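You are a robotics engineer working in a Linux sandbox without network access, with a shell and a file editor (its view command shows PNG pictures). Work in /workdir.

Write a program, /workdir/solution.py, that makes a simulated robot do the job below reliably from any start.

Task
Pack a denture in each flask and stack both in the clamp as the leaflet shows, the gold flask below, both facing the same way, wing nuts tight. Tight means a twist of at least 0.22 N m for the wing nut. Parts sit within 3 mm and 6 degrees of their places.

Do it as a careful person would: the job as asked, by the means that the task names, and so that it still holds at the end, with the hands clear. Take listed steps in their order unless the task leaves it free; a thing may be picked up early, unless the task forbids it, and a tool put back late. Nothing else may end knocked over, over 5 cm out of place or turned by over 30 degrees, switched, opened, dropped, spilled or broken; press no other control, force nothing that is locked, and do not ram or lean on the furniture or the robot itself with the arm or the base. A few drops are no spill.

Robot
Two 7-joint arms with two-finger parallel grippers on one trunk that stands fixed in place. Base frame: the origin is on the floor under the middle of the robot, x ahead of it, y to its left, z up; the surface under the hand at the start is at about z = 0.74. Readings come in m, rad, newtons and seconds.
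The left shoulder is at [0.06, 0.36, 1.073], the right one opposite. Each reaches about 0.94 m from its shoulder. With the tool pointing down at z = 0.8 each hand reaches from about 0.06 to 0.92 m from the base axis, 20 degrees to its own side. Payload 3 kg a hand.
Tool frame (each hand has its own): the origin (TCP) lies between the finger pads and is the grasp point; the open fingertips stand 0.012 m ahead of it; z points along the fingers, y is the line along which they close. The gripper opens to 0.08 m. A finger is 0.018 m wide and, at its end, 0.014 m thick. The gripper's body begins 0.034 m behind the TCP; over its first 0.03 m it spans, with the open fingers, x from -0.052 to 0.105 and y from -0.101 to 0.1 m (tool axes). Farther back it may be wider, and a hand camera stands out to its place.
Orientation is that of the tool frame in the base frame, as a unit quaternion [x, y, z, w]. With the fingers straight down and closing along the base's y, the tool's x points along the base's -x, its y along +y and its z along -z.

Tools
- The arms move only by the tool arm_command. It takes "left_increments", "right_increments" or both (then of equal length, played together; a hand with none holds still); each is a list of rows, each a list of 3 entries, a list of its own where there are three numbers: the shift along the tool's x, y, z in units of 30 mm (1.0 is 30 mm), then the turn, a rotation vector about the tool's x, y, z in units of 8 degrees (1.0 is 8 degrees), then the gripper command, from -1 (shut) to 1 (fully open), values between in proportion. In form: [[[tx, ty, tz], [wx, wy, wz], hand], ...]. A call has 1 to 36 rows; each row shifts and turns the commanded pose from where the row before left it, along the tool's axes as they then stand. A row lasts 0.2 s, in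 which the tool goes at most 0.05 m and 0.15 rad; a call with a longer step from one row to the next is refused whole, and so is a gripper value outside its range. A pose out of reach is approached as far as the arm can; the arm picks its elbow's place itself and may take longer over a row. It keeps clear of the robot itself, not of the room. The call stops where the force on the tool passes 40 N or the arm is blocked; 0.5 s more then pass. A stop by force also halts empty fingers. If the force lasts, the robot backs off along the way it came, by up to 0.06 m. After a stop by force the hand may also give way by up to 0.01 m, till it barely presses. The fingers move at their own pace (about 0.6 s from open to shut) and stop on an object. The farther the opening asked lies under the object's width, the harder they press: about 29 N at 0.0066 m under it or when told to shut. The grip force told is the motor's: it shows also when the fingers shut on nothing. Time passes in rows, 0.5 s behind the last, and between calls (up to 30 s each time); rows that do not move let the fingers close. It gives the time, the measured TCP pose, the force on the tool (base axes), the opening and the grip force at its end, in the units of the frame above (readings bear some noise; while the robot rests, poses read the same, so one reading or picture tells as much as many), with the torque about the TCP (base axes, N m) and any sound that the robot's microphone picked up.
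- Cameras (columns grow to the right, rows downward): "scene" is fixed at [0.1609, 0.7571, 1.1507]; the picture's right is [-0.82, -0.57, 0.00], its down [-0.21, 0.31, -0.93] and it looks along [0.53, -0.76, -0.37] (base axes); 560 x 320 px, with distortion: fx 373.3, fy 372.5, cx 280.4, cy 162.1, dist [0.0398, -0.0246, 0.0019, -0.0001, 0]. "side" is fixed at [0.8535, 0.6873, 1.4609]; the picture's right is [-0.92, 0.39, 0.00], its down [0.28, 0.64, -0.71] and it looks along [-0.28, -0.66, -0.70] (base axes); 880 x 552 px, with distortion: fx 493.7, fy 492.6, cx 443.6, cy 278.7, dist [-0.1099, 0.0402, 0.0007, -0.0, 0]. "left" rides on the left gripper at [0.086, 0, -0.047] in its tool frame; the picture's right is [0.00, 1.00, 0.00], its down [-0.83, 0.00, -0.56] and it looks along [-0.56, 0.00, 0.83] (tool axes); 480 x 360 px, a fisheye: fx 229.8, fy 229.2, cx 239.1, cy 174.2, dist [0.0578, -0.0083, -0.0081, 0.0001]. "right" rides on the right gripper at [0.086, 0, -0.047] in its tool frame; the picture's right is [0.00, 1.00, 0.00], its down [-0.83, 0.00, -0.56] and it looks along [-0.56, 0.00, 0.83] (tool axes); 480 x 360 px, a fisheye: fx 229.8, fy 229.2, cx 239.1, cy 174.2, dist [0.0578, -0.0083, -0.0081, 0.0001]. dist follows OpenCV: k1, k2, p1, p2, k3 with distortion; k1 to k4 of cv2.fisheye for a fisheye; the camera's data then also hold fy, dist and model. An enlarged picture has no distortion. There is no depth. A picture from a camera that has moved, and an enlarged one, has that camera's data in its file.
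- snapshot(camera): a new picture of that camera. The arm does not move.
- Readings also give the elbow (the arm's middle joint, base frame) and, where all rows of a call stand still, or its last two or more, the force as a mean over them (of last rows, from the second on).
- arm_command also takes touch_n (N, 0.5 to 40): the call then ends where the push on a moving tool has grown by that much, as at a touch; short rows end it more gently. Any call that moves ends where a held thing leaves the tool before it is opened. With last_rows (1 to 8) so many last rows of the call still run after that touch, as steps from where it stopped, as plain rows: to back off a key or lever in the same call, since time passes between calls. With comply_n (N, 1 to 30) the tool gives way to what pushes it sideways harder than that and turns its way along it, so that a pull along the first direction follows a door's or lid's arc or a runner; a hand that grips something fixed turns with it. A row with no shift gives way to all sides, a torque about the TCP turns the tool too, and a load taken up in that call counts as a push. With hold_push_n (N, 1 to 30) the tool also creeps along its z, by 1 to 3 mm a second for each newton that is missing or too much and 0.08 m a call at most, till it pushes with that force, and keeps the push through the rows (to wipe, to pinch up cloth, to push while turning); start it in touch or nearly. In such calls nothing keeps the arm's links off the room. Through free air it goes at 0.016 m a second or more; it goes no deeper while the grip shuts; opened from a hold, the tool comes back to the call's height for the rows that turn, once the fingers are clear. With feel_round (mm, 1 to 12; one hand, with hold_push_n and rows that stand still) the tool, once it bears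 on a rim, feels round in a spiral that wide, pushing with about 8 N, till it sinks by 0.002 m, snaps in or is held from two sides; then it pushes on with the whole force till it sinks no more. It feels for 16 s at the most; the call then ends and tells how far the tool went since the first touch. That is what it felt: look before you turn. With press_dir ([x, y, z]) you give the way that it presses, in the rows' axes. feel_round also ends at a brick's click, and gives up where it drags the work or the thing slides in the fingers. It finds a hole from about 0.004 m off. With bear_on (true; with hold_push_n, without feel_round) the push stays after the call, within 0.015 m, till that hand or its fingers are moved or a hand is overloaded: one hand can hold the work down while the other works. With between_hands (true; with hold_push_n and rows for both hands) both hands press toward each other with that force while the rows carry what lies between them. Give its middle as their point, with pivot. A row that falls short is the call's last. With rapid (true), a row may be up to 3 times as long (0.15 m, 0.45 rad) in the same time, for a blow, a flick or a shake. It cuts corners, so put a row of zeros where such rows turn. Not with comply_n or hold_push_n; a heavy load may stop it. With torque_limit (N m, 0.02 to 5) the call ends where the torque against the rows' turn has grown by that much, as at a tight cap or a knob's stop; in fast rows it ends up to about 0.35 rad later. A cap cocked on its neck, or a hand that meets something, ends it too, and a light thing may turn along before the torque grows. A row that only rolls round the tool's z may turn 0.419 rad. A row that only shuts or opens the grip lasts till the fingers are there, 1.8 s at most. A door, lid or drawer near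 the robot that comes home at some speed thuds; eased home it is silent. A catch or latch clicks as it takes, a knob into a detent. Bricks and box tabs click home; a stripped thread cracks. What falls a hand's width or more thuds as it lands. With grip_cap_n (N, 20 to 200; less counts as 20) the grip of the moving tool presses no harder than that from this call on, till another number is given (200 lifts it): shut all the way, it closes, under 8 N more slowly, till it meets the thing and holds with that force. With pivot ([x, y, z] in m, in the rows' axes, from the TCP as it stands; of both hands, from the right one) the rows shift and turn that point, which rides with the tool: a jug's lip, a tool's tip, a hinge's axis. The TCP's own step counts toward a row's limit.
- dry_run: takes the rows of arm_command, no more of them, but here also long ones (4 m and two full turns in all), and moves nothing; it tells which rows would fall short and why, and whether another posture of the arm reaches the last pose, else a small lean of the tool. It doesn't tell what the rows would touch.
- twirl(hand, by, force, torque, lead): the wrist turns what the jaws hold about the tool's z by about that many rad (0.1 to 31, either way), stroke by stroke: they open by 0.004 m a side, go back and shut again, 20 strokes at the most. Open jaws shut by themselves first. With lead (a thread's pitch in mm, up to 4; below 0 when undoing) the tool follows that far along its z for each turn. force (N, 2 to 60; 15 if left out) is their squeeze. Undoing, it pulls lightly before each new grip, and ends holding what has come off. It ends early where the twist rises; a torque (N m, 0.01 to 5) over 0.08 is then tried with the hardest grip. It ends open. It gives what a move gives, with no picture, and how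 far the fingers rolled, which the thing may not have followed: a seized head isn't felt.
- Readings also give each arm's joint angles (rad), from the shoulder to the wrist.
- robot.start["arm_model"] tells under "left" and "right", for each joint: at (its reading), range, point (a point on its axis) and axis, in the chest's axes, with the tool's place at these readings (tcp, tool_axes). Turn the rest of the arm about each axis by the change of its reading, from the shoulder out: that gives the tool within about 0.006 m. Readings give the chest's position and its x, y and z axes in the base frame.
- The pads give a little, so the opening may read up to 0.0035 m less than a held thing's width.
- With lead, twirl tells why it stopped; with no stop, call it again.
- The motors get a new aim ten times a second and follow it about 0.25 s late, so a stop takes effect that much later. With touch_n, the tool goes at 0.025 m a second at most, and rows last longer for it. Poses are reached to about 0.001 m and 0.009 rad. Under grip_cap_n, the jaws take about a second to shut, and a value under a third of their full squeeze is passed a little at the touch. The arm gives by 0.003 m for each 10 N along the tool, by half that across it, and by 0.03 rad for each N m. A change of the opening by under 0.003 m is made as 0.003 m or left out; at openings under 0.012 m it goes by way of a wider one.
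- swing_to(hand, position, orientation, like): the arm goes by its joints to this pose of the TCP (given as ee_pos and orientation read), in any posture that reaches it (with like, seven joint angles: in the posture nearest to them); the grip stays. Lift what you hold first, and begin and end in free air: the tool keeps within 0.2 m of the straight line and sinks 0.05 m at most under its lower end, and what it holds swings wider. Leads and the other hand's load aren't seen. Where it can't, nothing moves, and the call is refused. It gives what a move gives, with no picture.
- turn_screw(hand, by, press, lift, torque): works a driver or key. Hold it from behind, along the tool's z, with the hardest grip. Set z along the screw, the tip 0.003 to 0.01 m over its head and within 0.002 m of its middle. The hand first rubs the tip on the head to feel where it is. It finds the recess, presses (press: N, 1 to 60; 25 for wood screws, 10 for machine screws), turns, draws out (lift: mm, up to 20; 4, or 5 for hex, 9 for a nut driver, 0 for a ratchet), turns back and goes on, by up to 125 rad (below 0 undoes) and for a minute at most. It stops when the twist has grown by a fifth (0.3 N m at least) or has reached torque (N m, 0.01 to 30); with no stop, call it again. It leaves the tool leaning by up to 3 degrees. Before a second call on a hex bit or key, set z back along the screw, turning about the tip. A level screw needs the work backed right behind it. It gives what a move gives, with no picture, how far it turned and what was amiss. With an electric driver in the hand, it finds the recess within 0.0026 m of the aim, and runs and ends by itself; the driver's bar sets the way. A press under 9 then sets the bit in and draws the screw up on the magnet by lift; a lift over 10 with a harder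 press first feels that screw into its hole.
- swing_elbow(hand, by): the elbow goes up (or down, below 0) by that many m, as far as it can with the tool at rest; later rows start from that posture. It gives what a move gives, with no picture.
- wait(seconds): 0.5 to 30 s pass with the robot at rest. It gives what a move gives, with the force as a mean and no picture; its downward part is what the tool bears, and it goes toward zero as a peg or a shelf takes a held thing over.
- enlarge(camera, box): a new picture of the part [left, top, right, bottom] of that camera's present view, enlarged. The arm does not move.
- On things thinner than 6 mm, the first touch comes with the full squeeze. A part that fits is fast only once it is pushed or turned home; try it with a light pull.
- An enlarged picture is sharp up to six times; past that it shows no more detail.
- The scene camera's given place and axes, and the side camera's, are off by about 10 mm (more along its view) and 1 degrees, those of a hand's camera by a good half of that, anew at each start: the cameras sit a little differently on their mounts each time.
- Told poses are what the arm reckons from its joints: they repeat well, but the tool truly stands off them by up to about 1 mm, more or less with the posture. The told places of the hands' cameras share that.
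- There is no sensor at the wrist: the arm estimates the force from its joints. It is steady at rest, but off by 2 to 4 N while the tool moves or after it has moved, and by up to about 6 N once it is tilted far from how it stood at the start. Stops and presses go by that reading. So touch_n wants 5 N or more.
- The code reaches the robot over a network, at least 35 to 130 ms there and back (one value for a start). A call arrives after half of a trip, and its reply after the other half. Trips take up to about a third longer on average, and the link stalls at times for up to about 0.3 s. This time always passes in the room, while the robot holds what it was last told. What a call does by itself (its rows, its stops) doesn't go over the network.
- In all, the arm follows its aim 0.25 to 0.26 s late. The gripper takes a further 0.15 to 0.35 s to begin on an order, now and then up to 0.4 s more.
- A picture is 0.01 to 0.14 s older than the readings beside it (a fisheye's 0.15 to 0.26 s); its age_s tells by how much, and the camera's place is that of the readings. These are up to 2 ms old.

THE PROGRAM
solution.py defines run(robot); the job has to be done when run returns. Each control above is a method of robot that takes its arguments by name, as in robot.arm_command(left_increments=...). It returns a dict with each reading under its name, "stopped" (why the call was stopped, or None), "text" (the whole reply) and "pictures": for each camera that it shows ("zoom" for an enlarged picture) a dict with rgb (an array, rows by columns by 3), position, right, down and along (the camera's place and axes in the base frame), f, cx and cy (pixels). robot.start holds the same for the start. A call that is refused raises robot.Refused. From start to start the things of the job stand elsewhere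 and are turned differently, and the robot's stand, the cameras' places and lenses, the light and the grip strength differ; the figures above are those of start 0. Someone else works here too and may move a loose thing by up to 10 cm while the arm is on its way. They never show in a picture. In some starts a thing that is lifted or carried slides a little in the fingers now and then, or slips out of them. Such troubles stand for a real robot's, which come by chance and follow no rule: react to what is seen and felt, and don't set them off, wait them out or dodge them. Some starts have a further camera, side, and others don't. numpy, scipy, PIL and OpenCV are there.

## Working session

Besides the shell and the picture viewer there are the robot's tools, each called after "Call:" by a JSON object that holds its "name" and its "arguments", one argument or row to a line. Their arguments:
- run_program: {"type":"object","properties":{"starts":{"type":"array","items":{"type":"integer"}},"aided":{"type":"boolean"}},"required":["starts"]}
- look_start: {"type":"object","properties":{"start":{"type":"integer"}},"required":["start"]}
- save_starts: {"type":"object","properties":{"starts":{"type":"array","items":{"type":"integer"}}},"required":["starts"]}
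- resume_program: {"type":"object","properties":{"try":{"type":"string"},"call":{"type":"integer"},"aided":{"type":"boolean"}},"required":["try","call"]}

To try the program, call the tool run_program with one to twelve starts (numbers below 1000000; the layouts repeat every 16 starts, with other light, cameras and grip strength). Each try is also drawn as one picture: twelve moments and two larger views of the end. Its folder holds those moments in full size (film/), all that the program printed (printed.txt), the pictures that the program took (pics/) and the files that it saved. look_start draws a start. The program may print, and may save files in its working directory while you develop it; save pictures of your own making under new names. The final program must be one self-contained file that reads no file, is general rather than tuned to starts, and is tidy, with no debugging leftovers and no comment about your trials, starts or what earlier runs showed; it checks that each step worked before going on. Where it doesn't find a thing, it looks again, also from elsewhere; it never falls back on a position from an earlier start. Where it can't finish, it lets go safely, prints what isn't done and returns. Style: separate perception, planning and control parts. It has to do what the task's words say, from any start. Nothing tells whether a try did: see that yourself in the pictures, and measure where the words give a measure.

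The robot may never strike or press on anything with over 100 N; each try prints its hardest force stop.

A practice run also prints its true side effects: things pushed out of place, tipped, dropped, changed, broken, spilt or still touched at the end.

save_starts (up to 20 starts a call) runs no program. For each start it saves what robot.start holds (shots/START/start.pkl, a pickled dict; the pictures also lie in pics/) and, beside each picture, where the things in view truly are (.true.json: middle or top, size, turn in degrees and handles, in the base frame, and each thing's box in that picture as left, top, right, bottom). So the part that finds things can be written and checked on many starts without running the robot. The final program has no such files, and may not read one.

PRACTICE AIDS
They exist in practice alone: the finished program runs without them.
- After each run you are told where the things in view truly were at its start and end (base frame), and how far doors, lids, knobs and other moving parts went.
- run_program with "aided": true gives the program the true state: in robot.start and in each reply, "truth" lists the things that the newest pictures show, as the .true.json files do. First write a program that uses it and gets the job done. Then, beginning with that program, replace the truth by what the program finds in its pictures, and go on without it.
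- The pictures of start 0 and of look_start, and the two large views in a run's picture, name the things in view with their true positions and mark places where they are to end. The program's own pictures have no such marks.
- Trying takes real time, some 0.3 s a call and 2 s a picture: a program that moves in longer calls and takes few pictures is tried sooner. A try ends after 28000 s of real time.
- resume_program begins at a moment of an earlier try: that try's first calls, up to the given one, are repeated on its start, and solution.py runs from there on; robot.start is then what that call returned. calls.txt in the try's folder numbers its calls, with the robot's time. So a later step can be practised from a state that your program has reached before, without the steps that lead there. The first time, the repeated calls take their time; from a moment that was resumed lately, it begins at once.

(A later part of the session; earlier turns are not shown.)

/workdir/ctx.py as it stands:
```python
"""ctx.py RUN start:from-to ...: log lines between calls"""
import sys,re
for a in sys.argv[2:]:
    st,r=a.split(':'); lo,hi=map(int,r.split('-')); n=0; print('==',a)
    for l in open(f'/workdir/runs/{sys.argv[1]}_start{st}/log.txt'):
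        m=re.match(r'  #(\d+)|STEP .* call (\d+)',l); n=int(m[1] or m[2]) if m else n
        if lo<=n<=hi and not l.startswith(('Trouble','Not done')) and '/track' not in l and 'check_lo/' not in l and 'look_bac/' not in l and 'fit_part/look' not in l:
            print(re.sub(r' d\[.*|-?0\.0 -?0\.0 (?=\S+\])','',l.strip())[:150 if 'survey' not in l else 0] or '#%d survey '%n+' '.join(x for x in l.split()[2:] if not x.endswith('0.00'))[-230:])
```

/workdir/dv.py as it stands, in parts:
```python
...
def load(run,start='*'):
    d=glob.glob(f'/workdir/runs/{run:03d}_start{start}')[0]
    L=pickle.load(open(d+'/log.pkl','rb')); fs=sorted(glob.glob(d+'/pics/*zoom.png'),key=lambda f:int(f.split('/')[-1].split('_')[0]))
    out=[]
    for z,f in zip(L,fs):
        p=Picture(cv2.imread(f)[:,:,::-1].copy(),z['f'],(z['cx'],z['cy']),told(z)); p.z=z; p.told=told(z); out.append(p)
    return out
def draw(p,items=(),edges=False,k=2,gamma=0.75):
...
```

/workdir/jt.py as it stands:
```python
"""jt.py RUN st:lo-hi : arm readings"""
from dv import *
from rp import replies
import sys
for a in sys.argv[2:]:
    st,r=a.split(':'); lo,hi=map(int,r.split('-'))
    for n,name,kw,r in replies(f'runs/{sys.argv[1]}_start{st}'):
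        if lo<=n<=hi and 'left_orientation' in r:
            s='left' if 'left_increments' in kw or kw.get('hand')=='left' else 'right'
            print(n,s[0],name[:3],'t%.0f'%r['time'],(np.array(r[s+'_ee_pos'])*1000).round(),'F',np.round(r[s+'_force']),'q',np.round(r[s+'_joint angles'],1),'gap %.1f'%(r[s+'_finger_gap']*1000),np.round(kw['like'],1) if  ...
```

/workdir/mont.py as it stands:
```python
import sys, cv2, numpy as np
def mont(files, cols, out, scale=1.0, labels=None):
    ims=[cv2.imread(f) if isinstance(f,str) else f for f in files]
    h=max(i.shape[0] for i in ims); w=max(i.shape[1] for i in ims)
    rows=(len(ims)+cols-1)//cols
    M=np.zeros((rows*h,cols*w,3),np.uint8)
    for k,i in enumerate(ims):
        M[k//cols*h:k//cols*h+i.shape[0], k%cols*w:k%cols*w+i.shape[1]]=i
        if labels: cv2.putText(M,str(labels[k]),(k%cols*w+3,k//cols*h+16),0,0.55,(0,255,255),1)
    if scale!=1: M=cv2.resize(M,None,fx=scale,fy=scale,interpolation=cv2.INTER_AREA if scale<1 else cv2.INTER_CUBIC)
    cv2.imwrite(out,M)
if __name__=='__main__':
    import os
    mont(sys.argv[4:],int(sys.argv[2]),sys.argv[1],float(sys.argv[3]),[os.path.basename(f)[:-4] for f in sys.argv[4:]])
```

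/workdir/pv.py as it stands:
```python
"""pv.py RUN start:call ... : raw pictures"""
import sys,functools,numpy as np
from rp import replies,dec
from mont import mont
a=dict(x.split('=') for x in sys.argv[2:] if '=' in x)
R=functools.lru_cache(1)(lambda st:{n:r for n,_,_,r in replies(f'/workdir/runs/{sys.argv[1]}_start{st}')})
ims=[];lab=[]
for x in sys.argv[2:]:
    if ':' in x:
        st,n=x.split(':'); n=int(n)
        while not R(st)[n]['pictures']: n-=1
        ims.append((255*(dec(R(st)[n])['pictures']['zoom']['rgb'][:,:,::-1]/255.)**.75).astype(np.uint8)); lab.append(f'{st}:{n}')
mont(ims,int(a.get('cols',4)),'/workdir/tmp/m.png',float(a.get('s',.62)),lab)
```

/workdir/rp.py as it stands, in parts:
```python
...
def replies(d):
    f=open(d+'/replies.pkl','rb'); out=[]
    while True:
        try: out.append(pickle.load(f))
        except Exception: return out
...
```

Call:
{"name": "run_program", "arguments": {
  "starts": [13,15,7,6,2,12,14,1]
}}

```text
start 13: the program ran to its end; ended at 2116 s after 1326 calls; force stops 0; side effects: none; picture: runs/027_start13/film.png
truly, at the start (base frame, m): flask clamp middle [0.651, 0.022, 0.843], turned -92.0 degrees; gold flask bottom middle [0.537, 0.201, 0.756], turned -99.0 degrees; knock-out disc middle [0.84, 0.316, 0.747], turned 51.0 degrees; plaster mould middle [0.523, 0.341, 0.754], turned 112.0 degrees; upper denture middle [0.798, 0.156, 0.748], turned -82.0 degrees; gold flask top middle [0.711, 0.173, 0.758], turned -89.0 degrees; gold flask lid middle [0.7, 0.299, 0.749], turned 116.0 degrees; silver flask bottom middle [0.511, -0.171, 0.756], turned 139.0 degrees; knock-out disc middle [0.843, -0.273, 0.747], turned 75.0 degrees; plaster mould middle [0.556, -0.319,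 0.754], turned 97.0 degrees; upper denture middle [0.809, -0.175, 0.748], turned 141.0 degrees; silver flask top middle [0.692, -0.155, 0.758], turned -119.0 degrees; silver flask lid middle [0.672, -0.363, 0.749], turned -107.0 degrees; pressure bar middle [0.747, 0.015, 0.746], turned -90.0 degrees; red spring middle [0.855, 0.081, 0.761], turned -90.0 degrees; thick washer middle [0.793, 0.081, 0.751], turned 81.0 degrees
truly, at the end (base frame, m): flask clamp middle [0.651, 0.022, 0.843], turned -92.0 degrees; gold flask bottom middle [0.651, 0.022, 0.77], turned -93.0 degrees; knock-out disc middle [0.652, 0.022, 0.769], turned 99.0 degrees; plaster mould middle [0.651, 0.022, 0.781], turned -93.0 degrees; upper denture middle [0.652, 0.022, 0.795], turned -93.0 degrees; gold flask top middle [0.651, 0.022, 0.799], turned -94.0 degrees; gold flask lid middle [0.651, 0.023, 0.82], turned -94.0 degrees; silver flask bottom middle [0.652, 0.022, 0.838], turned -94.0 degrees; knock-out disc middle [0.652, 0.022, 0.837], turned -29.0 degrees; plaster mould middle [0.652, 0.023, 0.849], turned -94.0 degrees; upper denture middle [0.653, 0.023, 0.863], turned -94.0 degrees; silver flask top middle [0.651, 0.023, 0.867], turned -94.0 degrees; silver flask lid middle [0.651, 0.023, 0.888], turned -94.0 degrees; pressure bar middle [0.651, 0.022, 0.895], turned -92.0 degrees; red spring middle [0.648, -0.039, 0.912], turned -157.0 degrees; thick washer middle [0.653, 0.083, 0.927], turned -54.0 degrees
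Both flasks are packed and clamped, and the wing nuts are tight.

start 15: the program ran to its end; ended at 1959 s after 1282 calls; force stops 0; side effects: none; picture: runs/027_start15/film.png
truly, at the start (base frame, m): flask clamp middle [0.649, 0.022, 0.843], turned -97.0 degrees; gold flask bottom middle [0.511, 0.035, 0.756], turned -59.0 degrees; knock-out disc middle [0.842, 0.222, 0.747], turned 93.0 degrees; plaster mould middle [0.459, 0.224, 0.754], turned -156.0 degrees; upper denture middle [0.59, 0.236, 0.748], turned 13.0 degrees; gold flask top middle [0.723, 0.175, 0.758], turned -93.0 degrees; gold flask lid middle [0.76, 0.311, 0.749], turned -96.0 degrees; silver flask bottom middle [0.554, -0.144, 0.756], turned -89.0 degrees; knock-out disc middle [0.805, -0.301, 0.747], turned 56.0 degrees; plaster mould middle [0.566, -0.302, 0.754], turned 107.0 degrees; upper denture middle [0.815, -0.198, 0.748], turned 87.0 degrees; silver flask top middle [0.681, -0.168, 0.758], turned -109.0 degrees; silver flask lid middle [0.692, -0.347, 0.749], turned 116.0 degrees; pressure bar middle [0.756, 0.013, 0.746], turned -91.0 degrees; red spring middle [0.783, -0.137, 0.751], turned -135.0 degrees; thick washer middle [0.885, 0.276, 0.743], turned -172.0 degrees
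truly, at the end (base frame, m): flask clamp middle [0.649, 0.022, 0.843], turned -97.0 degrees; gold flask bottom middle [0.648, 0.022, 0.77], turned -97.0 degrees; knock-out disc middle [0.648, 0.022, 0.769], turned 142.0 degrees; plaster mould middle [0.648, 0.023, 0.781], turned -97.0 degrees; upper denture middle [0.649, 0.023, 0.795], turned -97.0 degrees; gold flask top middle [0.648, 0.023, 0.799], turned -97.0 degrees; gold flask lid middle [0.648, 0.023, 0.82], turned -97.0 degrees; silver flask bottom middle [0.648, 0.023, 0.838], turned -98.0 degrees; knock-out disc middle [0.648, 0.023, 0.837], turned -3.0 degrees; plaster mould middle [0.648, 0.023, 0.849], turned -98.0 degrees; upper denture middle [0.649, 0.023, 0.863], turned -97.0 degrees; silver flask top middle [0.649, 0.023, 0.866], turned -97.0 degrees; silver flask lid middle [0.649, 0.023, 0.888], turned -97.0 degrees; pressure bar middle [0.649, 0.023, 0.895], turned 83.0 degrees; red spring middle [0.64, -0.038, 0.912], turned 62.0 degrees; thick washer middle [0.656, 0.084, 0.927], turned -20.0 degrees
Both flasks are packed and clamped, and the wing nuts are tight.

start 7: the program ran to its end; ended at 1839 s after 1218 calls; force stops 0; side effects: none; picture: runs/027_start7/film.png
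truly, at the start (base frame, m): flask clamp middle [0.599, 0.012, 0.843], turned -93.0 degrees; gold flask bottom middle [0.55, 0.198, 0.756], turned -121.0 degrees; knock-out disc middle [0.577, 0.315, 0.747], turned 60.0 degrees; plaster mould middle [0.468, 0.35, 0.754], turned -126.0 degrees; upper denture middle [0.838, 0.369, 0.748], turned -99.0 degrees; gold flask top middle [0.668, 0.168, 0.758], turned -89.0 degrees; gold flask lid middle [0.677, 0.278, 0.749], turned -92.0 degrees; silver flask bottom middle [0.42, -0.068, 0.756], turned 173.0 degrees; knock-out disc middle [0.594, -0.265, 0.747], turned -13.0 degrees; plaster mould middle [0.488, -0.253, 0.754], turned -115.0 degrees; upper denture middle [0.724, -0.159, 0.748], turned 96.0 degrees; silver flask top middle [0.841, -0.334, 0.758], turned 119.0 degrees; silver flask lid middle [0.679, -0.402, 0.749], turned -50.0 degrees; pressure bar middle [0.7, -0.021, 0.746], turned -94.0 degrees; red spring middle [0.792, 0.163, 0.751], turned 126.0 degrees; thick washer middle [0.803, 0.101, 0.751], turned -136.0 degrees
truly, at the end (base frame, m): flask clamp middle [0.6, 0.013, 0.843], turned -93.0 degrees; gold flask bottom middle [0.6, 0.013, 0.77], turned 87.0 degrees; knock-out disc middle [0.601, 0.013, 0.769], turned -127.0 degrees; plaster mould middle [0.6, 0.013, 0.781], turned 87.0 degrees; upper denture middle [0.599, 0.013, 0.795], turned 87.0 degrees; gold flask top middle [0.6, 0.013, 0.799], turned 87.0 degrees; gold flask lid middle [0.601, 0.013, 0.82], turned 87.0 degrees; silver flask bottom middle [0.601, 0.013, 0.838], turned 87.0 degrees; knock-out disc middle [0.601, 0.013, 0.837], turned -44.0 degrees; plaster mould middle [0.601, 0.013, 0.849], turned 87.0 degrees; upper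 denture middle [0.599, 0.013, 0.863], turned 87.0 degrees; silver flask top middle [0.601, 0.013, 0.866], turned 87.0 degrees; silver flask lid middle [0.6, 0.013, 0.888], turned 87.0 degrees; pressure bar middle [0.6, 0.013, 0.895], turned 87.0 degrees; red spring middle [0.597, -0.049, 0.912], turned 116.0 degrees; thick washer middle [0.603, 0.075, 0.927], turned -126.0 degrees
Both flasks are packed and clamped, and the wing nuts are tight.

start 6: the program ran to its end; ended at 1584 s after 1021 calls; force stops 0; side effects: none; picture: runs/027_start6/film.png
truly, at the start (base frame, m): flask clamp middle [0.591, 0.075, 0.843], turned -92.0 degrees; gold flask bottom middle [0.453, 0.243, 0.756], turned -39.0 degrees; knock-out disc middle [0.747, 0.35, 0.747], turned 107.0 degrees; plaster mould middle [0.485, 0.382, 0.754], turned -53.0 degrees; upper denture middle [0.681, 0.216, 0.748], turned -74.0 degrees; gold flask top middle [0.457, 0.059, 0.758], turned 87.0 degrees; gold flask lid middle [0.64, 0.327, 0.749], turned 21.0 degrees; silver flask bottom middle [0.429, -0.063, 0.756], turned 12.0 degrees; knock-out disc middle [0.658, -0.366, 0.747], turned -45.0 degrees; plaster mould middle [0.503, -0.278, 0.754], turned 159.0 degrees; upper denture middle [0.586, -0.088, 0.748], turned -60.0 degrees; silver flask top middle [0.697, -0.1, 0.758], turned 73.0 degrees; silver flask lid middle [0.669, -0.219, 0.749], turned -90.0 degrees; pressure bar middle [0.702, 0.066, 0.746], turned -94.0 degrees; red spring middle [0.77, 0.232, 0.751], turned -45.0 degrees; thick washer middle [0.795, -0.023, 0.75], turned 42.0 degrees
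truly, at the end (base frame, m): flask clamp middle [0.59, 0.075, 0.843], turned -92.0 degrees; gold flask bottom middle [0.59, 0.075, 0.77], turned -92.0 degrees; knock-out disc middle [0.59, 0.074, 0.769], turned -78.0 degrees; plaster mould middle [0.59, 0.075, 0.781], turned -92.0 degrees; upper denture middle [0.592, 0.074, 0.795], turned -91.0 degrees; gold flask top middle [0.59, 0.075, 0.799], turned -91.0 degrees; gold flask lid middle [0.591, 0.076, 0.82], turned -91.0 degrees; silver flask bottom middle [0.591, 0.076, 0.838], turned -91.0 degrees; knock-out disc middle [0.591, 0.076, 0.837], turned -16.0 degrees; plaster mould middle [0.591, 0.076, 0.849], turned -91.0 degrees; upper denture middle [0.592, 0.076, 0.863], turned -91.0 degrees; silver flask top middle [0.591, 0.075, 0.867], turned -91.0 degrees; silver flask lid middle [0.59, 0.075, 0.888], turned -91.0 degrees; pressure bar middle [0.59, 0.075, 0.895], turned 87.0 degrees; red spring middle [0.593, 0.136, 0.912], turned -47.0 degrees; thick washer middle [0.592, 0.137, 0.927], turned 44.0 degrees
Both flasks are packed and clamped, and the wing nuts are tight.

start 2: the program ran to its end; ended at 1592 s after 989 calls; force stops 0; side effects: none; picture: runs/027_start2/film.png
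truly, at the start (base frame, m): flask clamp middle [0.494, 0.014, 0.843], turned 171.0 degrees; gold flask bottom middle [0.449, 0.182, 0.756], turned -87.0 degrees; knock-out disc middle [0.77, 0.287, 0.747], turned -113.0 degrees; plaster mould middle [0.45, 0.402, 0.754], turned -39.0 degrees; upper denture middle [0.768, 0.211, 0.748], turned 1.0 degrees; gold flask top middle [0.6, 0.239, 0.758], turned -93.0 degrees; gold flask lid middle [0.676, 0.361, 0.749], turned -85.0 degrees; silver flask bottom middle [0.422, -0.127, 0.756], turned -46.0 degrees; knock-out disc middle [0.588, -0.144, 0.747], turned 178.0 degrees; plaster mould middle [0.552, -0.251, 0.754], turned -112.0 degrees; upper denture middle [0.77, -0.112, 0.748], turned -101.0 degrees; silver flask top middle [0.675, -0.093, 0.758], turned -98.0 degrees; silver flask lid middle [0.757, -0.311, 0.749], turned 159.0 degrees; pressure bar middle [0.697, 0.065, 0.746], turned -90.0 degrees; red spring middle [0.784, 0.342, 0.751], turned -9.0 degrees; thick washer middle [0.748, 0.277, 0.747], turned 169.0 degrees
truly, at the end (base frame, m): flask clamp middle [0.494, 0.014, 0.843], turned 171.0 degrees; gold flask bottom middle [0.493, 0.015, 0.77], turned -8.0 degrees; knock-out disc middle [0.494, 0.015, 0.769], turned 63.0 degrees; plaster mould middle [0.494, 0.014, 0.781], turned -9.0 degrees; upper denture middle [0.494, 0.015, 0.795], turned -9.0 degrees; gold flask top middle [0.494, 0.015, 0.799], turned -7.0 degrees; gold flask lid middle [0.494, 0.015, 0.82], turned -7.0 degrees; silver flask bottom middle [0.495, 0.015, 0.838], turned -7.0 degrees; knock-out disc middle [0.495, 0.015, 0.837], turned 109.0 degrees; plaster mould middle [0.495, 0.015, 0.849], turned -7.0 degrees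; upper denture middle [0.495, 0.017, 0.863], turned -7.0 degrees; silver flask top middle [0.495, 0.015, 0.867], turned -7.0 degrees; silver flask lid middle [0.494, 0.015, 0.888], turned -7.0 degrees; pressure bar middle [0.494, 0.015, 0.895], turned 171.0 degrees; red spring middle [0.555, 0.004, 0.912], turned -10.0 degrees; thick washer middle [0.432, 0.025, 0.927], turned -137.0 degrees
Both flasks are packed and clamped, and the wing nuts are tight.

start 12: the program ran to its end; ended at 1932 s after 1395 calls; force stops 1, the hardest at 40 N; side effects: none; picture: runs/027_start12/film.png
truly, at the start (base frame, m): flask clamp middle [0.607, 0.075, 0.843], turned -90.0 degrees; gold flask bottom middle [0.467, 0.249, 0.756], turned -107.0 degrees; knock-out disc middle [0.825, 0.343, 0.747], turned 96.0 degrees; plaster mould middle [0.459, 0.372, 0.754], turned 80.0 degrees; upper denture middle [0.744, 0.233, 0.748], turned -71.0 degrees; gold flask top middle [0.651, 0.223, 0.758], turned -90.0 degrees; gold flask lid middle [0.668, 0.358, 0.749], turned -91.0 degrees; silver flask bottom middle [0.402, -0.05, 0.756], turned -18.0 degrees; knock-out disc middle [0.733, -0.255, 0.747], turned -20.0 degrees; plaster mould middle [0.471, -0.219, 0.754], turned -177.0 degrees; upper denture middle [0.775, -0.148, 0.748], turned -106.0 degrees; silver flask top middle [0.572, -0.08, 0.758], turned -107.0 degrees; silver flask lid middle [0.626, -0.299, 0.749], turned -168.0 degrees; pressure bar middle [0.707, 0.07, 0.746], turned -87.0 degrees; red spring middle [0.815, 0.397, 0.751], turned 20.0 degrees; thick washer middle [0.483, 0.064, 0.743], turned -2.0 degrees
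truly, at the end (base frame, m): 
Not done: fit the blue pressure bar, fit the red spring, fit the red spring, fit the silver washer, fit the silver washer, fit the gold wing nut, fit the gold wing nut, tighten the wing nuts.

start 14: the program ran to its end; ended at 1506 s after 999 calls; force stops 1, the hardest at 40 N; side effects: none; picture: runs/027_start14/film.png
truly, at the start (base frame, m): flask clamp middle [0.569, 0.105, 0.843], turned 3.0 degrees; gold flask bottom middle [0.523, 0.227, 0.756], turned -85.0 degrees; knock-out disc middle [0.872, 0.378, 0.747], turned 29.0 degrees; plaster mould middle [0.335, 0.219, 0.754], turned -59.0 degrees; upper denture middle [0.782, 0.262, 0.748], turned 84.0 degrees; gold flask top middle [0.669, 0.227, 0.758], turned -90.0 degrees; gold flask lid middle [0.588, 0.362, 0.749], turned 99.0 degrees; silver flask bottom middle [0.515, -0.097, 0.756], turned 66.0 degrees; knock-out disc middle [0.862, -0.193, 0.747], turned -107.0 degrees; plaster mould middle [0.508, -0.254, 0.754], turned -136.0 degrees; upper denture middle [0.794, -0.073, 0.748], turned -88.0 degrees; silver flask top middle [0.67, -0.137, 0.758], turned -103.0 degrees; silver flask lid middle [0.685, -0.286, 0.749], turned -56.0 degrees; pressure bar middle [0.702, 0.024, 0.746], turned -88.0 degrees; red spring middle [0.76, 0.197, 0.751], turned -78.0 degrees; thick washer middle [0.779, 0.087, 0.753], turned -39.0 degrees
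truly, at the end (base frame, m): flask clamp middle [0.569, 0.105, 0.843], turned 3.0 degrees; gold flask bottom middle [0.568, 0.104, 0.77], turned 3.0 degrees; knock-out disc middle [0.568, 0.104, 0.769], turned -75.0 degrees; plaster mould middle [0.569, 0.104, 0.781], turned 2.0 degrees; upper denture middle [0.568, 0.105, 0.795], turned 3.0 degrees; gold flask top middle [0.568, 0.104, 0.799], turned 2.0 degrees; gold flask lid middle [0.569, 0.105, 0.82], turned 2.0 degrees; silver flask bottom middle [0.569, 0.105, 0.838], turned 2.0 degrees; knock-out disc middle [0.569, 0.104, 0.837], turned -38.0 degrees; plaster mould middle [0.569, 0.105, 0.849], turned 2.0 degrees; upper denture middle [0.569, 0.106, 0.863], turned 2.0 degrees; silver flask top middle [0.569, 0.105, 0.867], turned 2.0 degrees; silver flask lid middle [0.569, 0.105, 0.888], turned 2.0 degrees; pressure bar middle [0.569, 0.105, 0.895], turned -178.0 degrees; red spring middle [0.63, 0.108, 0.912], turned 162.0 degrees; thick washer middle [0.507, 0.103, 0.927], turned -50.0 degrees
Both flasks are packed and clamped, and the wing nuts are tight.

start 1: the program ran to its end; ended at 1211 s after 892 calls; force stops 0; side effects: none; picture: runs/027_start1/film.png
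truly, at the start (base frame, m): flask clamp middle [0.594, 0.011, 0.843], turned -94.0 degrees; gold flask bottom middle [0.459, 0.148, 0.756], turned -94.0 degrees; knock-out disc middle [0.783, 0.154, 0.747], turned 22.0 degrees; plaster mould middle [0.486, 0.332, 0.754], turned -72.0 degrees; upper denture middle [0.83, 0.344, 0.748], turned 9.0 degrees; gold flask top middle [0.669, 0.177, 0.758], turned -90.0 degrees; gold flask lid middle [0.656, 0.294, 0.749], turned 168.0 degrees; silver flask bottom middle [0.438, 0.024, 0.756], turned -67.0 degrees; knock-out disc middle [0.606, -0.211, 0.747], turned -130.0 degrees; plaster mould middle [0.451, -0.135, 0.754], turned -82.0 degrees; upper denture middle [0.762, -0.154, 0.748], turned 170.0 degrees; silver flask top middle [0.485, -0.298, 0.758], turned -101.0 degrees; silver flask lid middle [0.734, -0.402, 0.749], turned -91.0 degrees; pressure bar middle [0.697, 0.015, 0.746], turned -90.0 degrees; red spring middle [0.521, -0.121, 0.751], turned -159.0 degrees; thick washer middle [0.523, -0.195, 0.743], turned -50.0 degrees
truly, at the end (base frame, m): flask clamp middle [0.594, 0.011, 0.843], turned -94.0 degrees; gold flask bottom middle [0.594, 0.011, 0.77], turned -93.0 degrees; knock-out disc middle [0.594, 0.01, 0.769], turned 76.0 degrees; plaster mould middle [0.601, 0.001, 0.793], turned 72.0 degrees; upper denture middle [0.83, 0.344, 0.748], turned 9.0 degrees; gold flask top middle [0.669, 0.177, 0.758], turned -90.0 degrees; gold flask lid middle [0.656, 0.294, 0.749], turned 168.0 degrees; silver flask bottom middle [0.438, 0.024, 0.756], turned -67.0 degrees; knock-out disc middle [0.606, -0.211, 0.747], turned -130.0 degrees; plaster mould middle [0.391, -0.12, 0.754], turned 39.0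 degrees; upper denture middle [0.762, -0.154, 0.748], turned 170.0 degrees; silver flask top middle [0.485, -0.298, 0.758], turned -101.0 degrees; silver flask lid middle [0.734, -0.402, 0.749], turned -91.0 degrees; pressure bar middle [0.697, 0.015, 0.746], turned -90.0 degrees; red spring middle [0.521, -0.121, 0.751], turned -159.0 degrees; thick washer middle [0.523, -0.195, 0.743], turned -50.0 degrees
Not done: fit the gold plaster mould, fit the red denture, fit the gold flask top, fit the gold flask lid, fit the silver flask bottom, fit the gold knock-out disc, fit the gold plaster mould, fit the
```

```bash
cd /workdir; cat > ms.sh <<'E'
#!/bin/bash
# ms.sh RUN : mishaps per start
for d in runs/$1_start*; do echo "$d $(grep -h DONE $d/log.txt)"; grep -E "MISHAP|Error|leant on" $d/log.txt | sed -E 's/^ *//; s/TEXT.*(the (left|right) [a-z ]* leant on something, up to [0-9]* N).*/\1/; s/arm was stopped: stopped in row//' | awk '{n=$1; $1=""; if($0==p){printf " %s",n}else{printf "\n  %s: %s",substr($0,1,100),n}; p=$0}' | sed 's/MISHAP //' | grep -v '^$'; done
E
chmod +x ms.sh; ./ms.sh 027
```

```text
runs/027_start1 
   the plaster mould slipped out of the fingers: #177
   something is in the way of the right hand: #279
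   the plaster mould slipped out of the fingers: #377
   the plaster mould isn't where it was: #462
   something is in the way of the right hand: #561 #668 #775 #882
runs/027_start12 
   the pressure bar can't be made out in the fingers: #532 #535
   the pressure bar won't go home: #657 #776 #903 #1021 #1140 #1263 #1383
runs/027_start13 DONE t=2112 cpu=365 mishaps 3
   the right forearm leant on something, up to 5 N: #602 #603
   no washer in sight: #692
   something is in the way of the wing nut: #911
   the fingers missed the wing nut: #941
runs/027_start14 DONE t=1502 cpu=175 mishaps 0
runs/027_start15 DONE t=1955 cpu=312 mishaps 6
   the flask bottom isn't where it was: #102
   the knock-out disc slipped out of the fingers: #221
   something is in the way of the left hand: #367
   the knock-out disc slipped out of the fingers: #451
   the pressure bar can't be made out in the fingers: #646
   the pressure bar slipped out of the fingers: #647
runs/027_start2 DONE t=1588 cpu=156 mishaps 0
runs/027_start6 DONE t=1580 cpu=155 mishaps 2
   the plaster mould slipped out of the fingers: #187
   the flask top slipped out of the fingers: #233
runs/027_start7 DONE t=1835 cpu=253 mishaps 3
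   the knock-out disc isn't seated: #361
   the pressure bar isn't where it was put: #517
   no pressure bar in sight: #599
```

```bash
cd /workdir && cp lib.py tmp/lib_027.py; python ctx.py 027 12:520-552 12:628-658 1:168-192 1:268-283 1:366-385 1:455-463 | grep -v "^#[0-9]* STOP.*met a push\|FEEL" | uniq | cut -c1-150
```

```text
== 12:520-552
#529 => track 0.92* 0.91 [605.6 11.7 946.6|90.3]
#529 => track 0.91* 0.91 [606.3 136.0 945.9|89.0]
#531 => check_lo 0.14* 0.15 [28.0 -2.8 62.3|45.8 2.0 1.6]
#532 => check_lo 0.14 0.15 0.16 0.32* [-12.8 5.4 69.0|57.1 1.1 -3.8]
#532 MISHAP the pressure bar can't be made out in the fingers
#534 => check_lo 0.11* 0.11 [28.2 -0.8 62.4|45.6 4.3 -1.3]
#535 => check_lo 0.11 0.11 0.13 0.33* [-17.1 0.1 68.7|56.7 3.2 2.5]
#535 MISHAP the pressure bar can't be made out in the fingers
REFUSED swing_to it found no way there; nothing moved
#536 TEXT '0.473]\nleft_elbow: [0.2181, 0.1321, 1.245]\nleft hand out of reach, approached as far as the arm can: row 11 (row 11: the arm would meet t
#537 TEXT '0.473]\nleft_elbow: [0.2181, 0.1321, 1.245]\nleft hand out of reach, approached as far as the arm can: row 1 (row 1: the arm would meet the
#539 lower 132.7 F[-0.9 -0.6 -1.2]
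#540 open_to 46.0 gap 46.0 N 0 F[-1. -0. -0.] [447.6 -102.4 896.0|0.9 44.0 89.7]
#548 inspect/fit_anyh BAR 0.25 [405.7 -55.2 753.8|88.7]
#548 inspect/fit_anyh BAR 0.35 [411.7 -42.0 750.6|-39.1 -0.1 88.6]
== 12:628-658
#628 => track 0.94* 0.94 [451.6 -34.3 741.5|88.5]
#631 open_to 0.0 gap 39.7 N 27 F[-1. -2.  1.] [450.9 -49.3 753.1|0.2 -0.0 -88.4]
#634 => check_lo 0.86* 0.87 [-14.5 0.2 12.5|0.0 -0.2 0.3]
#642 => track 0.83* 0.77 [605.4 13.9 946.8|83.1]
#642 => track 0.90* 0.81 [606.0 137.6 946.5|90.7]
#644 => check_lo 0.82* 0.82 [-14.5 0.2 12.4|0.0 -0.2 0.3]
#649 lower 9.0 F[-0.5 -0.1 -1.2]
#650 STOP stopped in row 2 (right hand): it sank and bears again, or is held from two sides; the commanded pose is now t
#652 lower 9.1 F[-1.2 -0.4 -1.7]
#653 STOP stopped in row 2 (right hand): it sank and bears again, or is held from two sides; the commanded pose is now t
#655 lower 9.0 F[ 0.8 -1.4 -0.3]
#656 STOP stopped in row 2 (right hand): it sank and bears again, or is held from two sides; the commanded pose is now t
#657 MISHAP the pressure bar won't go home
== 1:168-192
#168 => track 0.91* 0.91 [486.9 331.4 741.0|-71.7]
#171 open_to 0.0 gap 52.8 N 29 F[-1. -1.  1.] [488.9 336.2 772.2|-0.1 -0.2 32.3]
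#174 => check_lo 0.80* 0.80 [-0.5 -4.7 31.4|-0.1 -0.2 -39.4]
#176 STOP stopped (left hand): the held thing left the tool; the commanded pose is now the measured one
#177 MISHAP the plaster mould slipped out of the fingers
#178 open_to 8.0 gap 8.0 N 0 F[0. 0. 0.] [597.9 68.4 1009.2|-0.4 0.3 50.6]
#182 inspect/fit_anyh MOULD 0.21 [591.9 34.2 799.8|-77.9]
#182 inspect/fit_anyh MOULD 0.31 [591.0 41.3 779.5|11.3 -25.1 -179.3]
#186 inspect/fit_anyh MOULD 0.27 [580.9 66.6 760.0|-169.2]
#186 inspect/fit_anyh MOULD 0.28 [591.3 41.3 778.1|11.4 -25.9 179.9]
== 1:268-283
#270 => check_lo 0.79* 0.79 [-1.5 4.9 31.3|0.3 0.0 -140.7]
#273 => check_lo 0.76* 0.76 [-1.5 4.9 31.3|0.2 0.0 -140.6]
#274 => track 0.82* 0.80 [593.8 10.4 739.7|-0.0 0.1 86.2]
#278 => track 0.39* 0.40 [594.4 10.6 754.4|-0.1 -0.0 -93.6]
#279 MISHAP something is in the way of the right hand
#281 => check_lo 0.72* 0.73 [-1.5 4.9 31.3|0.2 0.0 -140.7]
== 1:366-385
#366 survey ,-295)0.55 lid(668,177)0.51 lid(440,26)0.49 spring(954,139)0.36 spring(966,197)0.36 nut(946,187)0.37 nut(665,438)0.36 nut(665,396)0.36 nut
STEP 2 plaster mould call 366 t=442 cpu=153
pick plaster mould [390.8 -120.1 740.0|39.5] right lean 0 cost 2.7 ((3.9, 3.2, 23.5), 50.7) -> [-1.0 4.9 32.1|-140.7]
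#369 => track 0.86* 0.86 [390.0 -120.1 740.9|39.4]
#371 => track 0.89* 0.89 [390.0 -120.4 741.0|39.4]
#374 open_to 0.0 gap 52.8 N 29 F[1. 0. 2.] [390.7 -115.4 772.4|0.1 -0.2 179.8]
#376 STOP stopped in row 3 (right hand): the held thing left the tool; the commanded pose is now the measured one
#377 MISHAP the plaster mould slipped out of the fingers
#378 open_to 8.0 gap 8.0 N 0 F[-1. -0. -1.] [389.8 -115.7 832.3|0.2 -0.2 179.8]
#383 inspect/fit_anyh MOULD 0.96 [391.2 -122.3 740.5|35.2]
== 1:455-463
#457 survey 439,19)0.66 lid(672,184)0.56 lid(881,93)0.51 lid(486,-295)0.48 lid(691,419)0.38 nut(665,436)0.42 nut(665,395)0.42 nut(858,-3)0.42 washer(7
STEP 2 plaster mould call 457 t=563 cpu=193
pick plaster mould [390.9 -122.4 740.0|35.2] right lean 0 cost 2.7 ((3.9, 3.2, 23.5), 50.7) -> [-1.0 4.9 32.1|-140.7]
#460 => track 0.85* 0.86 [390.9 -121.8 740.8|35.1]
#462 => track 0.07* 0.05 [392.3 -116.8 740.1|33.0]
#462 MISHAP the plaster mould isn't where it was
```

```bash
cd /workdir && python pv.py 027 12:526 12:532 12:634 12:644 1:182 1:277 1:384 1:560 15:646 7:361 7:517 13:939 s=.55
```

```text
(no output)
```

View /workdir/tmp/m.png

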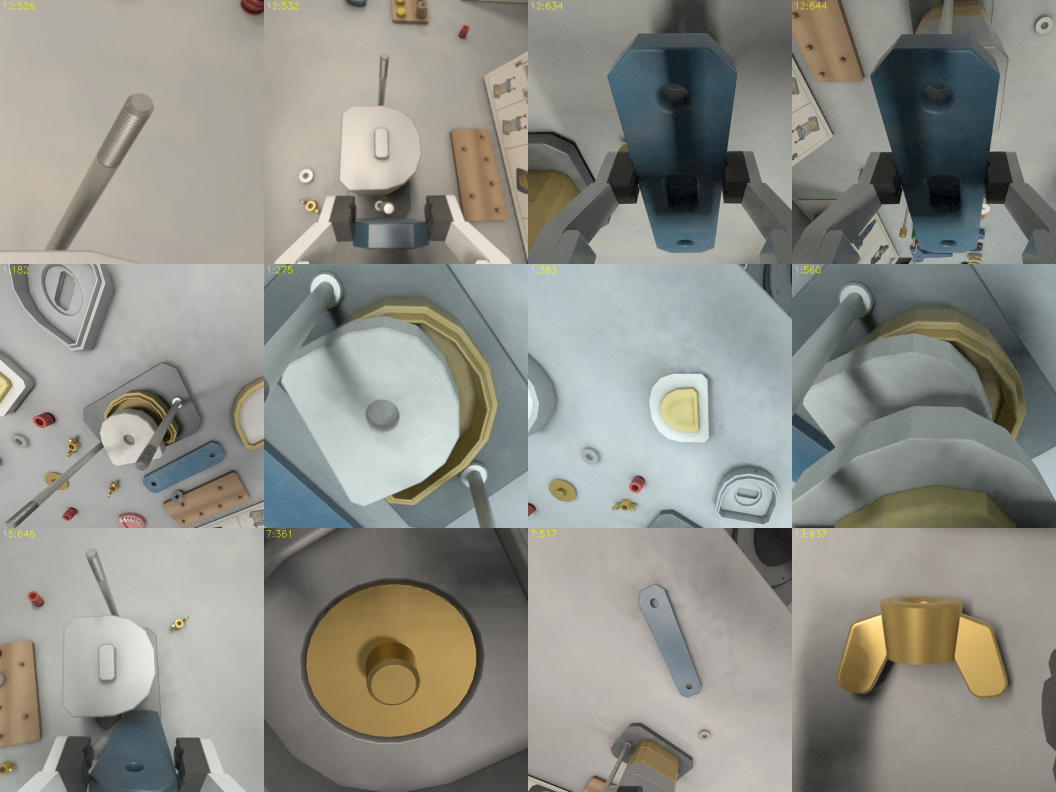

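```bash
cd /workdir; python ctx.py 027 7:359-366 7:508-518 7:596-600 13:690-692 13:905-945 15:360-368 15:630-648 12:512-523| grep -v "^#[0-9]* STOP.*met a push\|FEEL" | uniq | cut -c1-130; python jt.py 027 12:523-530; grep -h "force on the tool" -B3 runs/027_start1[24]/log.txt | cut -c1-120;  python - <<'E'
from dv import *
from rp import replies
import glob
Q=[]
for d in glob.glob('runs/027_start*'):
    for n,name,kw,r in replies(d):
        if 'would meet' in r.get('text',''): i=r['text'].index('would meet'); print(d,n,r['text'][i:i+80].replace('\n','|'),r['left_joint angles'])
        if 'left_orientation' in r:
            s='left' if 'left_increments' in kw or kw.get('hand')=='left' else 'right'
            Q.append([*r[s+'_joint angles'][:3],*np.abs(r[s+'_elbow'])])
Q=np.unique(np.round(Q,2),axis=0); print(Q[np.argsort(Q[:,4])][:40:4])
E
```

```text
== 7:359-366
#361 => look_bac 0.57* 0.50 [598.6 8.2 837.6|-91.1]
#361 MISHAP the knock-out disc isn't seated
== 7:508-518
#510 lower -0.2 F[-1.4 -1.3  2.9]
#511 open_to 46.0 gap 45.8 N 0 F[-0. -0. -0.] [413.9 -40.1 756.6|-14.2 -24.9 -60.1]
#517 inspect/fit_anyh BAR 0.97 [389.8 -80.2 740.8|60.0]
#517 MISHAP the pressure bar isn't where it was put
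== 7:596-600
#599 inspect/fit_anyh BAR 0.97 [389.7 -80.6 742.3|59.9]
#599 MISHAP no pressure bar in sight
== 13:690-692
#692 inspect/fit_anyh WASHER 0.12 [772.4 453.4 738.0|0.6]
#692 inspect/fit_anyh WASHER 0.46 [775.5 467.9 749.1|56.0 -0.0 -1.0]
#692 MISHAP no washer in sight
== 13:905-945
#906 => track 0.71* 0.73 [790.0 -105.9 751.3|-8.2 -56.2 -179.6]
#908 => track 0.67* 0.63 [789.5 -105.8 750.3|-8.2 -56.1 -163.4]
#911 MISHAP something is in the way of the wing nut
#916 inspect/fit_anyh NUT 0.24 [786.7 -109.7 741.0|103.3]
#916 inspect/fit_anyh NUT 0.74 [789.1 -104.4 748.8|-8.3 -56.2 -171.0]
STEP 18 wing nut call 916 t=1360 cpu=299
#920 inspect/fit_anyh NUT 0.20 [790.5 -110.2 734.8|90.8]
#920 inspect/fit_anyh NUT 0.80 [790.9 -104.5 744.2|-8.4 -56.1 -168.7]
#924 => track 0.85* 0.25 [791.3 -107.4 745.1|-10.4 -56.3 -168.1]
#931 inspect/fit_anyh NUT 0.23 [810.8 -131.7 732.1|129.0]
#931 inspect/fit_anyh NUT 0.81 [806.2 -126.8 745.9|2.3 -56.8 -179.9]
pick wing nut [806.2 -126.8 745.9|2.3 -56.8 -179.9] right lean 47 cost 19.8 ((0, 0, 16.5), 0) -> [6.1 -0.0 21.7|-43.9 0.0 90.0]
#935 => track 0.76* 0.78 [806.2 -128.7 749.8|2.0 -56.8 171.0]
#937 => track 0.76* 0.76 [805.5 -128.3 750.3|2.0 -56.8 -173.7]
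#941 open_to 0.0 gap 0.0 N 26 F[ 2.  1. -2.] [804.6 -148.6 760.3|4.4 42.5 85.2]
#941 MISHAP the fingers missed the wing nut
#942 open_to 8.0 gap 8.0 N 0 F[ 2.  1. -2.] [804.6 -148.6 760.3|4.4 42.5 85.2]
== 15:360-368
#361 inspect/fit_anyh LID 0.78 [759.6 312.1 739.4|-95.6]
#361 inspect/fit_anyh LID 0.78 [759.7 312.1 739.3|-0.3 0.1 -95.6]
pick flask lid [759.5 312.1 740.0|-95.6] left lean 0 cost 7.9 ((0, 0, 15.5), 90) -> [0.0 0.0 24.5|0.0]
#364 => track 0.80* 0.80 [759.0 310.4 738.9|-95.4]
#366 => track 0.78* 0.79 [759.9 311.0 739.1|-95.9]
#367 MISHAP something is in the way of the left hand
== 15:630-648
#630 => track 0.96* 0.96 [755.5 13.9 740.4|89.2]
#633 open_to 0.0 gap 39.9 N 26 F[0. 1. 2.] [756.3 77.6 756.5|-0.7 -43.7 -89.3]
#636 => check_lo 0.36 0.59* [34.2 -2.8 54.7|39.0 1.7 1.9]
#643 => track 0.93* 0.92 [641.5 -38.5 946.3|84.0]
#643 => track 0.91* 0.90 [656.1 84.5 946.0|78.6]
#645 => check_lo 0.11* 0.14 [34.3 1.3 55.4|38.6 5.3 -3.5]
#646 => check_lo 0.11 0.14 0.12 0.37* [-3.3 -4.9 63.1|56.1 1.6 3.0]
#646 MISHAP the pressure bar can't be made out in the fingers
#647 STOP stopped in row 6 (left hand): the held thing left the tool; the commanded pose is now the measured one
#647 TEXT 't axes: [[1.0, 0.0, 0.0], [0.0, 1.0, 0.0], [0.0, 0.0, 1.0]]\nheard: thud\nstopped in row 6 (left hand): the held thing 
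#647 MISHAP the pressure bar slipped out of the fingers
#648 open_to 8.0 gap 8.0 N 0 F[ 0. -1. -1.] [657.6 84.9 1002.8|-7.6 -38.2 -81.2]
== 12:512-523
#512 => track 0.96* 0.92 [708.4 70.0 740.3|92.7]
#516 open_to 0.0 gap 39.9 N 27 F[-1. -1.  1.] [705.1 136.1 754.7|1.9 -43.6 -92.6]
#519 => check_lo 0.57 0.66* [28.4 -1.4 62.7|45.6 4.0 -0.9]
REFUSED swing_to it found no way there; nothing moved
523 l arm t728 [ 541.    9. 1104.] F [-1.  1. -2.] q [ 0.7  0.6  0.2  1.3 -0.7  2.  -0.7] gap 40.1  
524 l arm t730 [541.  10. 982.] F [ 0. -1. -2.] q [ 0.7  0.6  0.2  1.5 -0.7  1.8 -0.5] gap 39.9  
527 l arm t731 [668.   5. 990.] F [-1. -1. -1.] q [ 0.7  1.2  0.1  0.6 -0.8  2.  -0.9] gap 39.9  
530 l arm t733 [605.   7. 970.] F [ 1. -1. -1.] q [ 0.7  0.8  0.1  1.2 -0.7  1.8 -0.7] gap 39.9  
  #162 => track 0.90* 0.90 [459.1 371.7 741.2|0.0 0.0 80.1]
  #164 grasp/track MOULD 0.91 [458.7 371.9 741.1|0.1 -0.0 80.1] d[-0.3  0.2  1.1]
  #164 => track 0.91* 0.91 [458.7 371.9 741.1|0.1 -0.0 80.1]
  #166 STOP stopped in row 6 (left hand): the force on the tool passed its limit at 40 N (the readings are from after th
--
  #152 => track 0.86* 0.86 [391.1 -59.2 740.5|-0.0 -0.0 3.9]
  #154 grasp/track DISC 0.91 [390.9 -59.3 740.2|-0.0 -0.0 4.0] d[-0.2 -0.1  0.2]
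  #154 => track 0.90* 0.91 [390.9 -59.3 740.2|-0.0 -0.0 4.0]
  #156 STOP stopped in row 6 (right hand): the force on the tool passed its limit at 40 N (the readings are from after t
runs/027_start12 536 would meet the other arm; short by 0.019 m and 0.0 rad)|right_ee_pos: [0.3801, - [0.899, 0.766, 0.223, 1.164, -0.564, 2.014, -0.473]
runs/027_start12 537 would meet the other arm; short by 0.019 m and 0.0 rad)|right_ee_pos: [0.3801, - [0.899, 0.766, 0.223, 1.164, -0.564, 2.014, -0.473]
[[ 0.85  0.99  0.03  0.26  0.13  1.18]
 [ 0.84  0.93  0.03  0.26  0.13  1.2 ]
 [ 0.9   0.77  0.22  0.22  0.13  1.25]
 [ 0.88  0.78  0.02  0.24  0.14  1.24]
 [ 0.84  0.82 -0.04  0.26  0.15  1.23]
 [ 0.84  0.78 -0.03  0.25  0.15  1.24]
 [ 0.83  0.72  0.04  0.24  0.16  1.26]
 [ 0.87  0.64  0.04  0.22  0.16  1.28]
 [ 0.84  0.71 -0.02  0.24  0.16  1.26]
 [ 0.91  0.61  0.    0.21  0.16  1.28]]
```

```bash
cd /workdir && python - <<'E'
from dv import *
L=load(6,0); print([(i,p.z.get('tag')) for i,p in enumerate(L)][:9],L[0].z.keys())
U=[p for i,p in enumerate(L) if i%7 in (5,6)]
mont([draw(p,k=1) for p in U],4,'tmp/m.png',.55,[str(p.z.get('tag')) for p in U])
E
```

```text
[(0, 'gold flask bottom'), (1, 'gold flask bottom'), (2, 'gold flask bottom'), (3, 'gold flask bottom held'), (4, 'gold flask bottom side'), (5, 'gold flask bottom under'), (6, 'gold flask bottom under'), (7, 'gold flask top'), (8, 'gold flask top')] dict_keys(['position', 'right', 'down', 'along', 'f', 'cx', 'cy', 'age_s', 'side', 'tag', 'gap', 'q', 'ee', 'ori'])
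```

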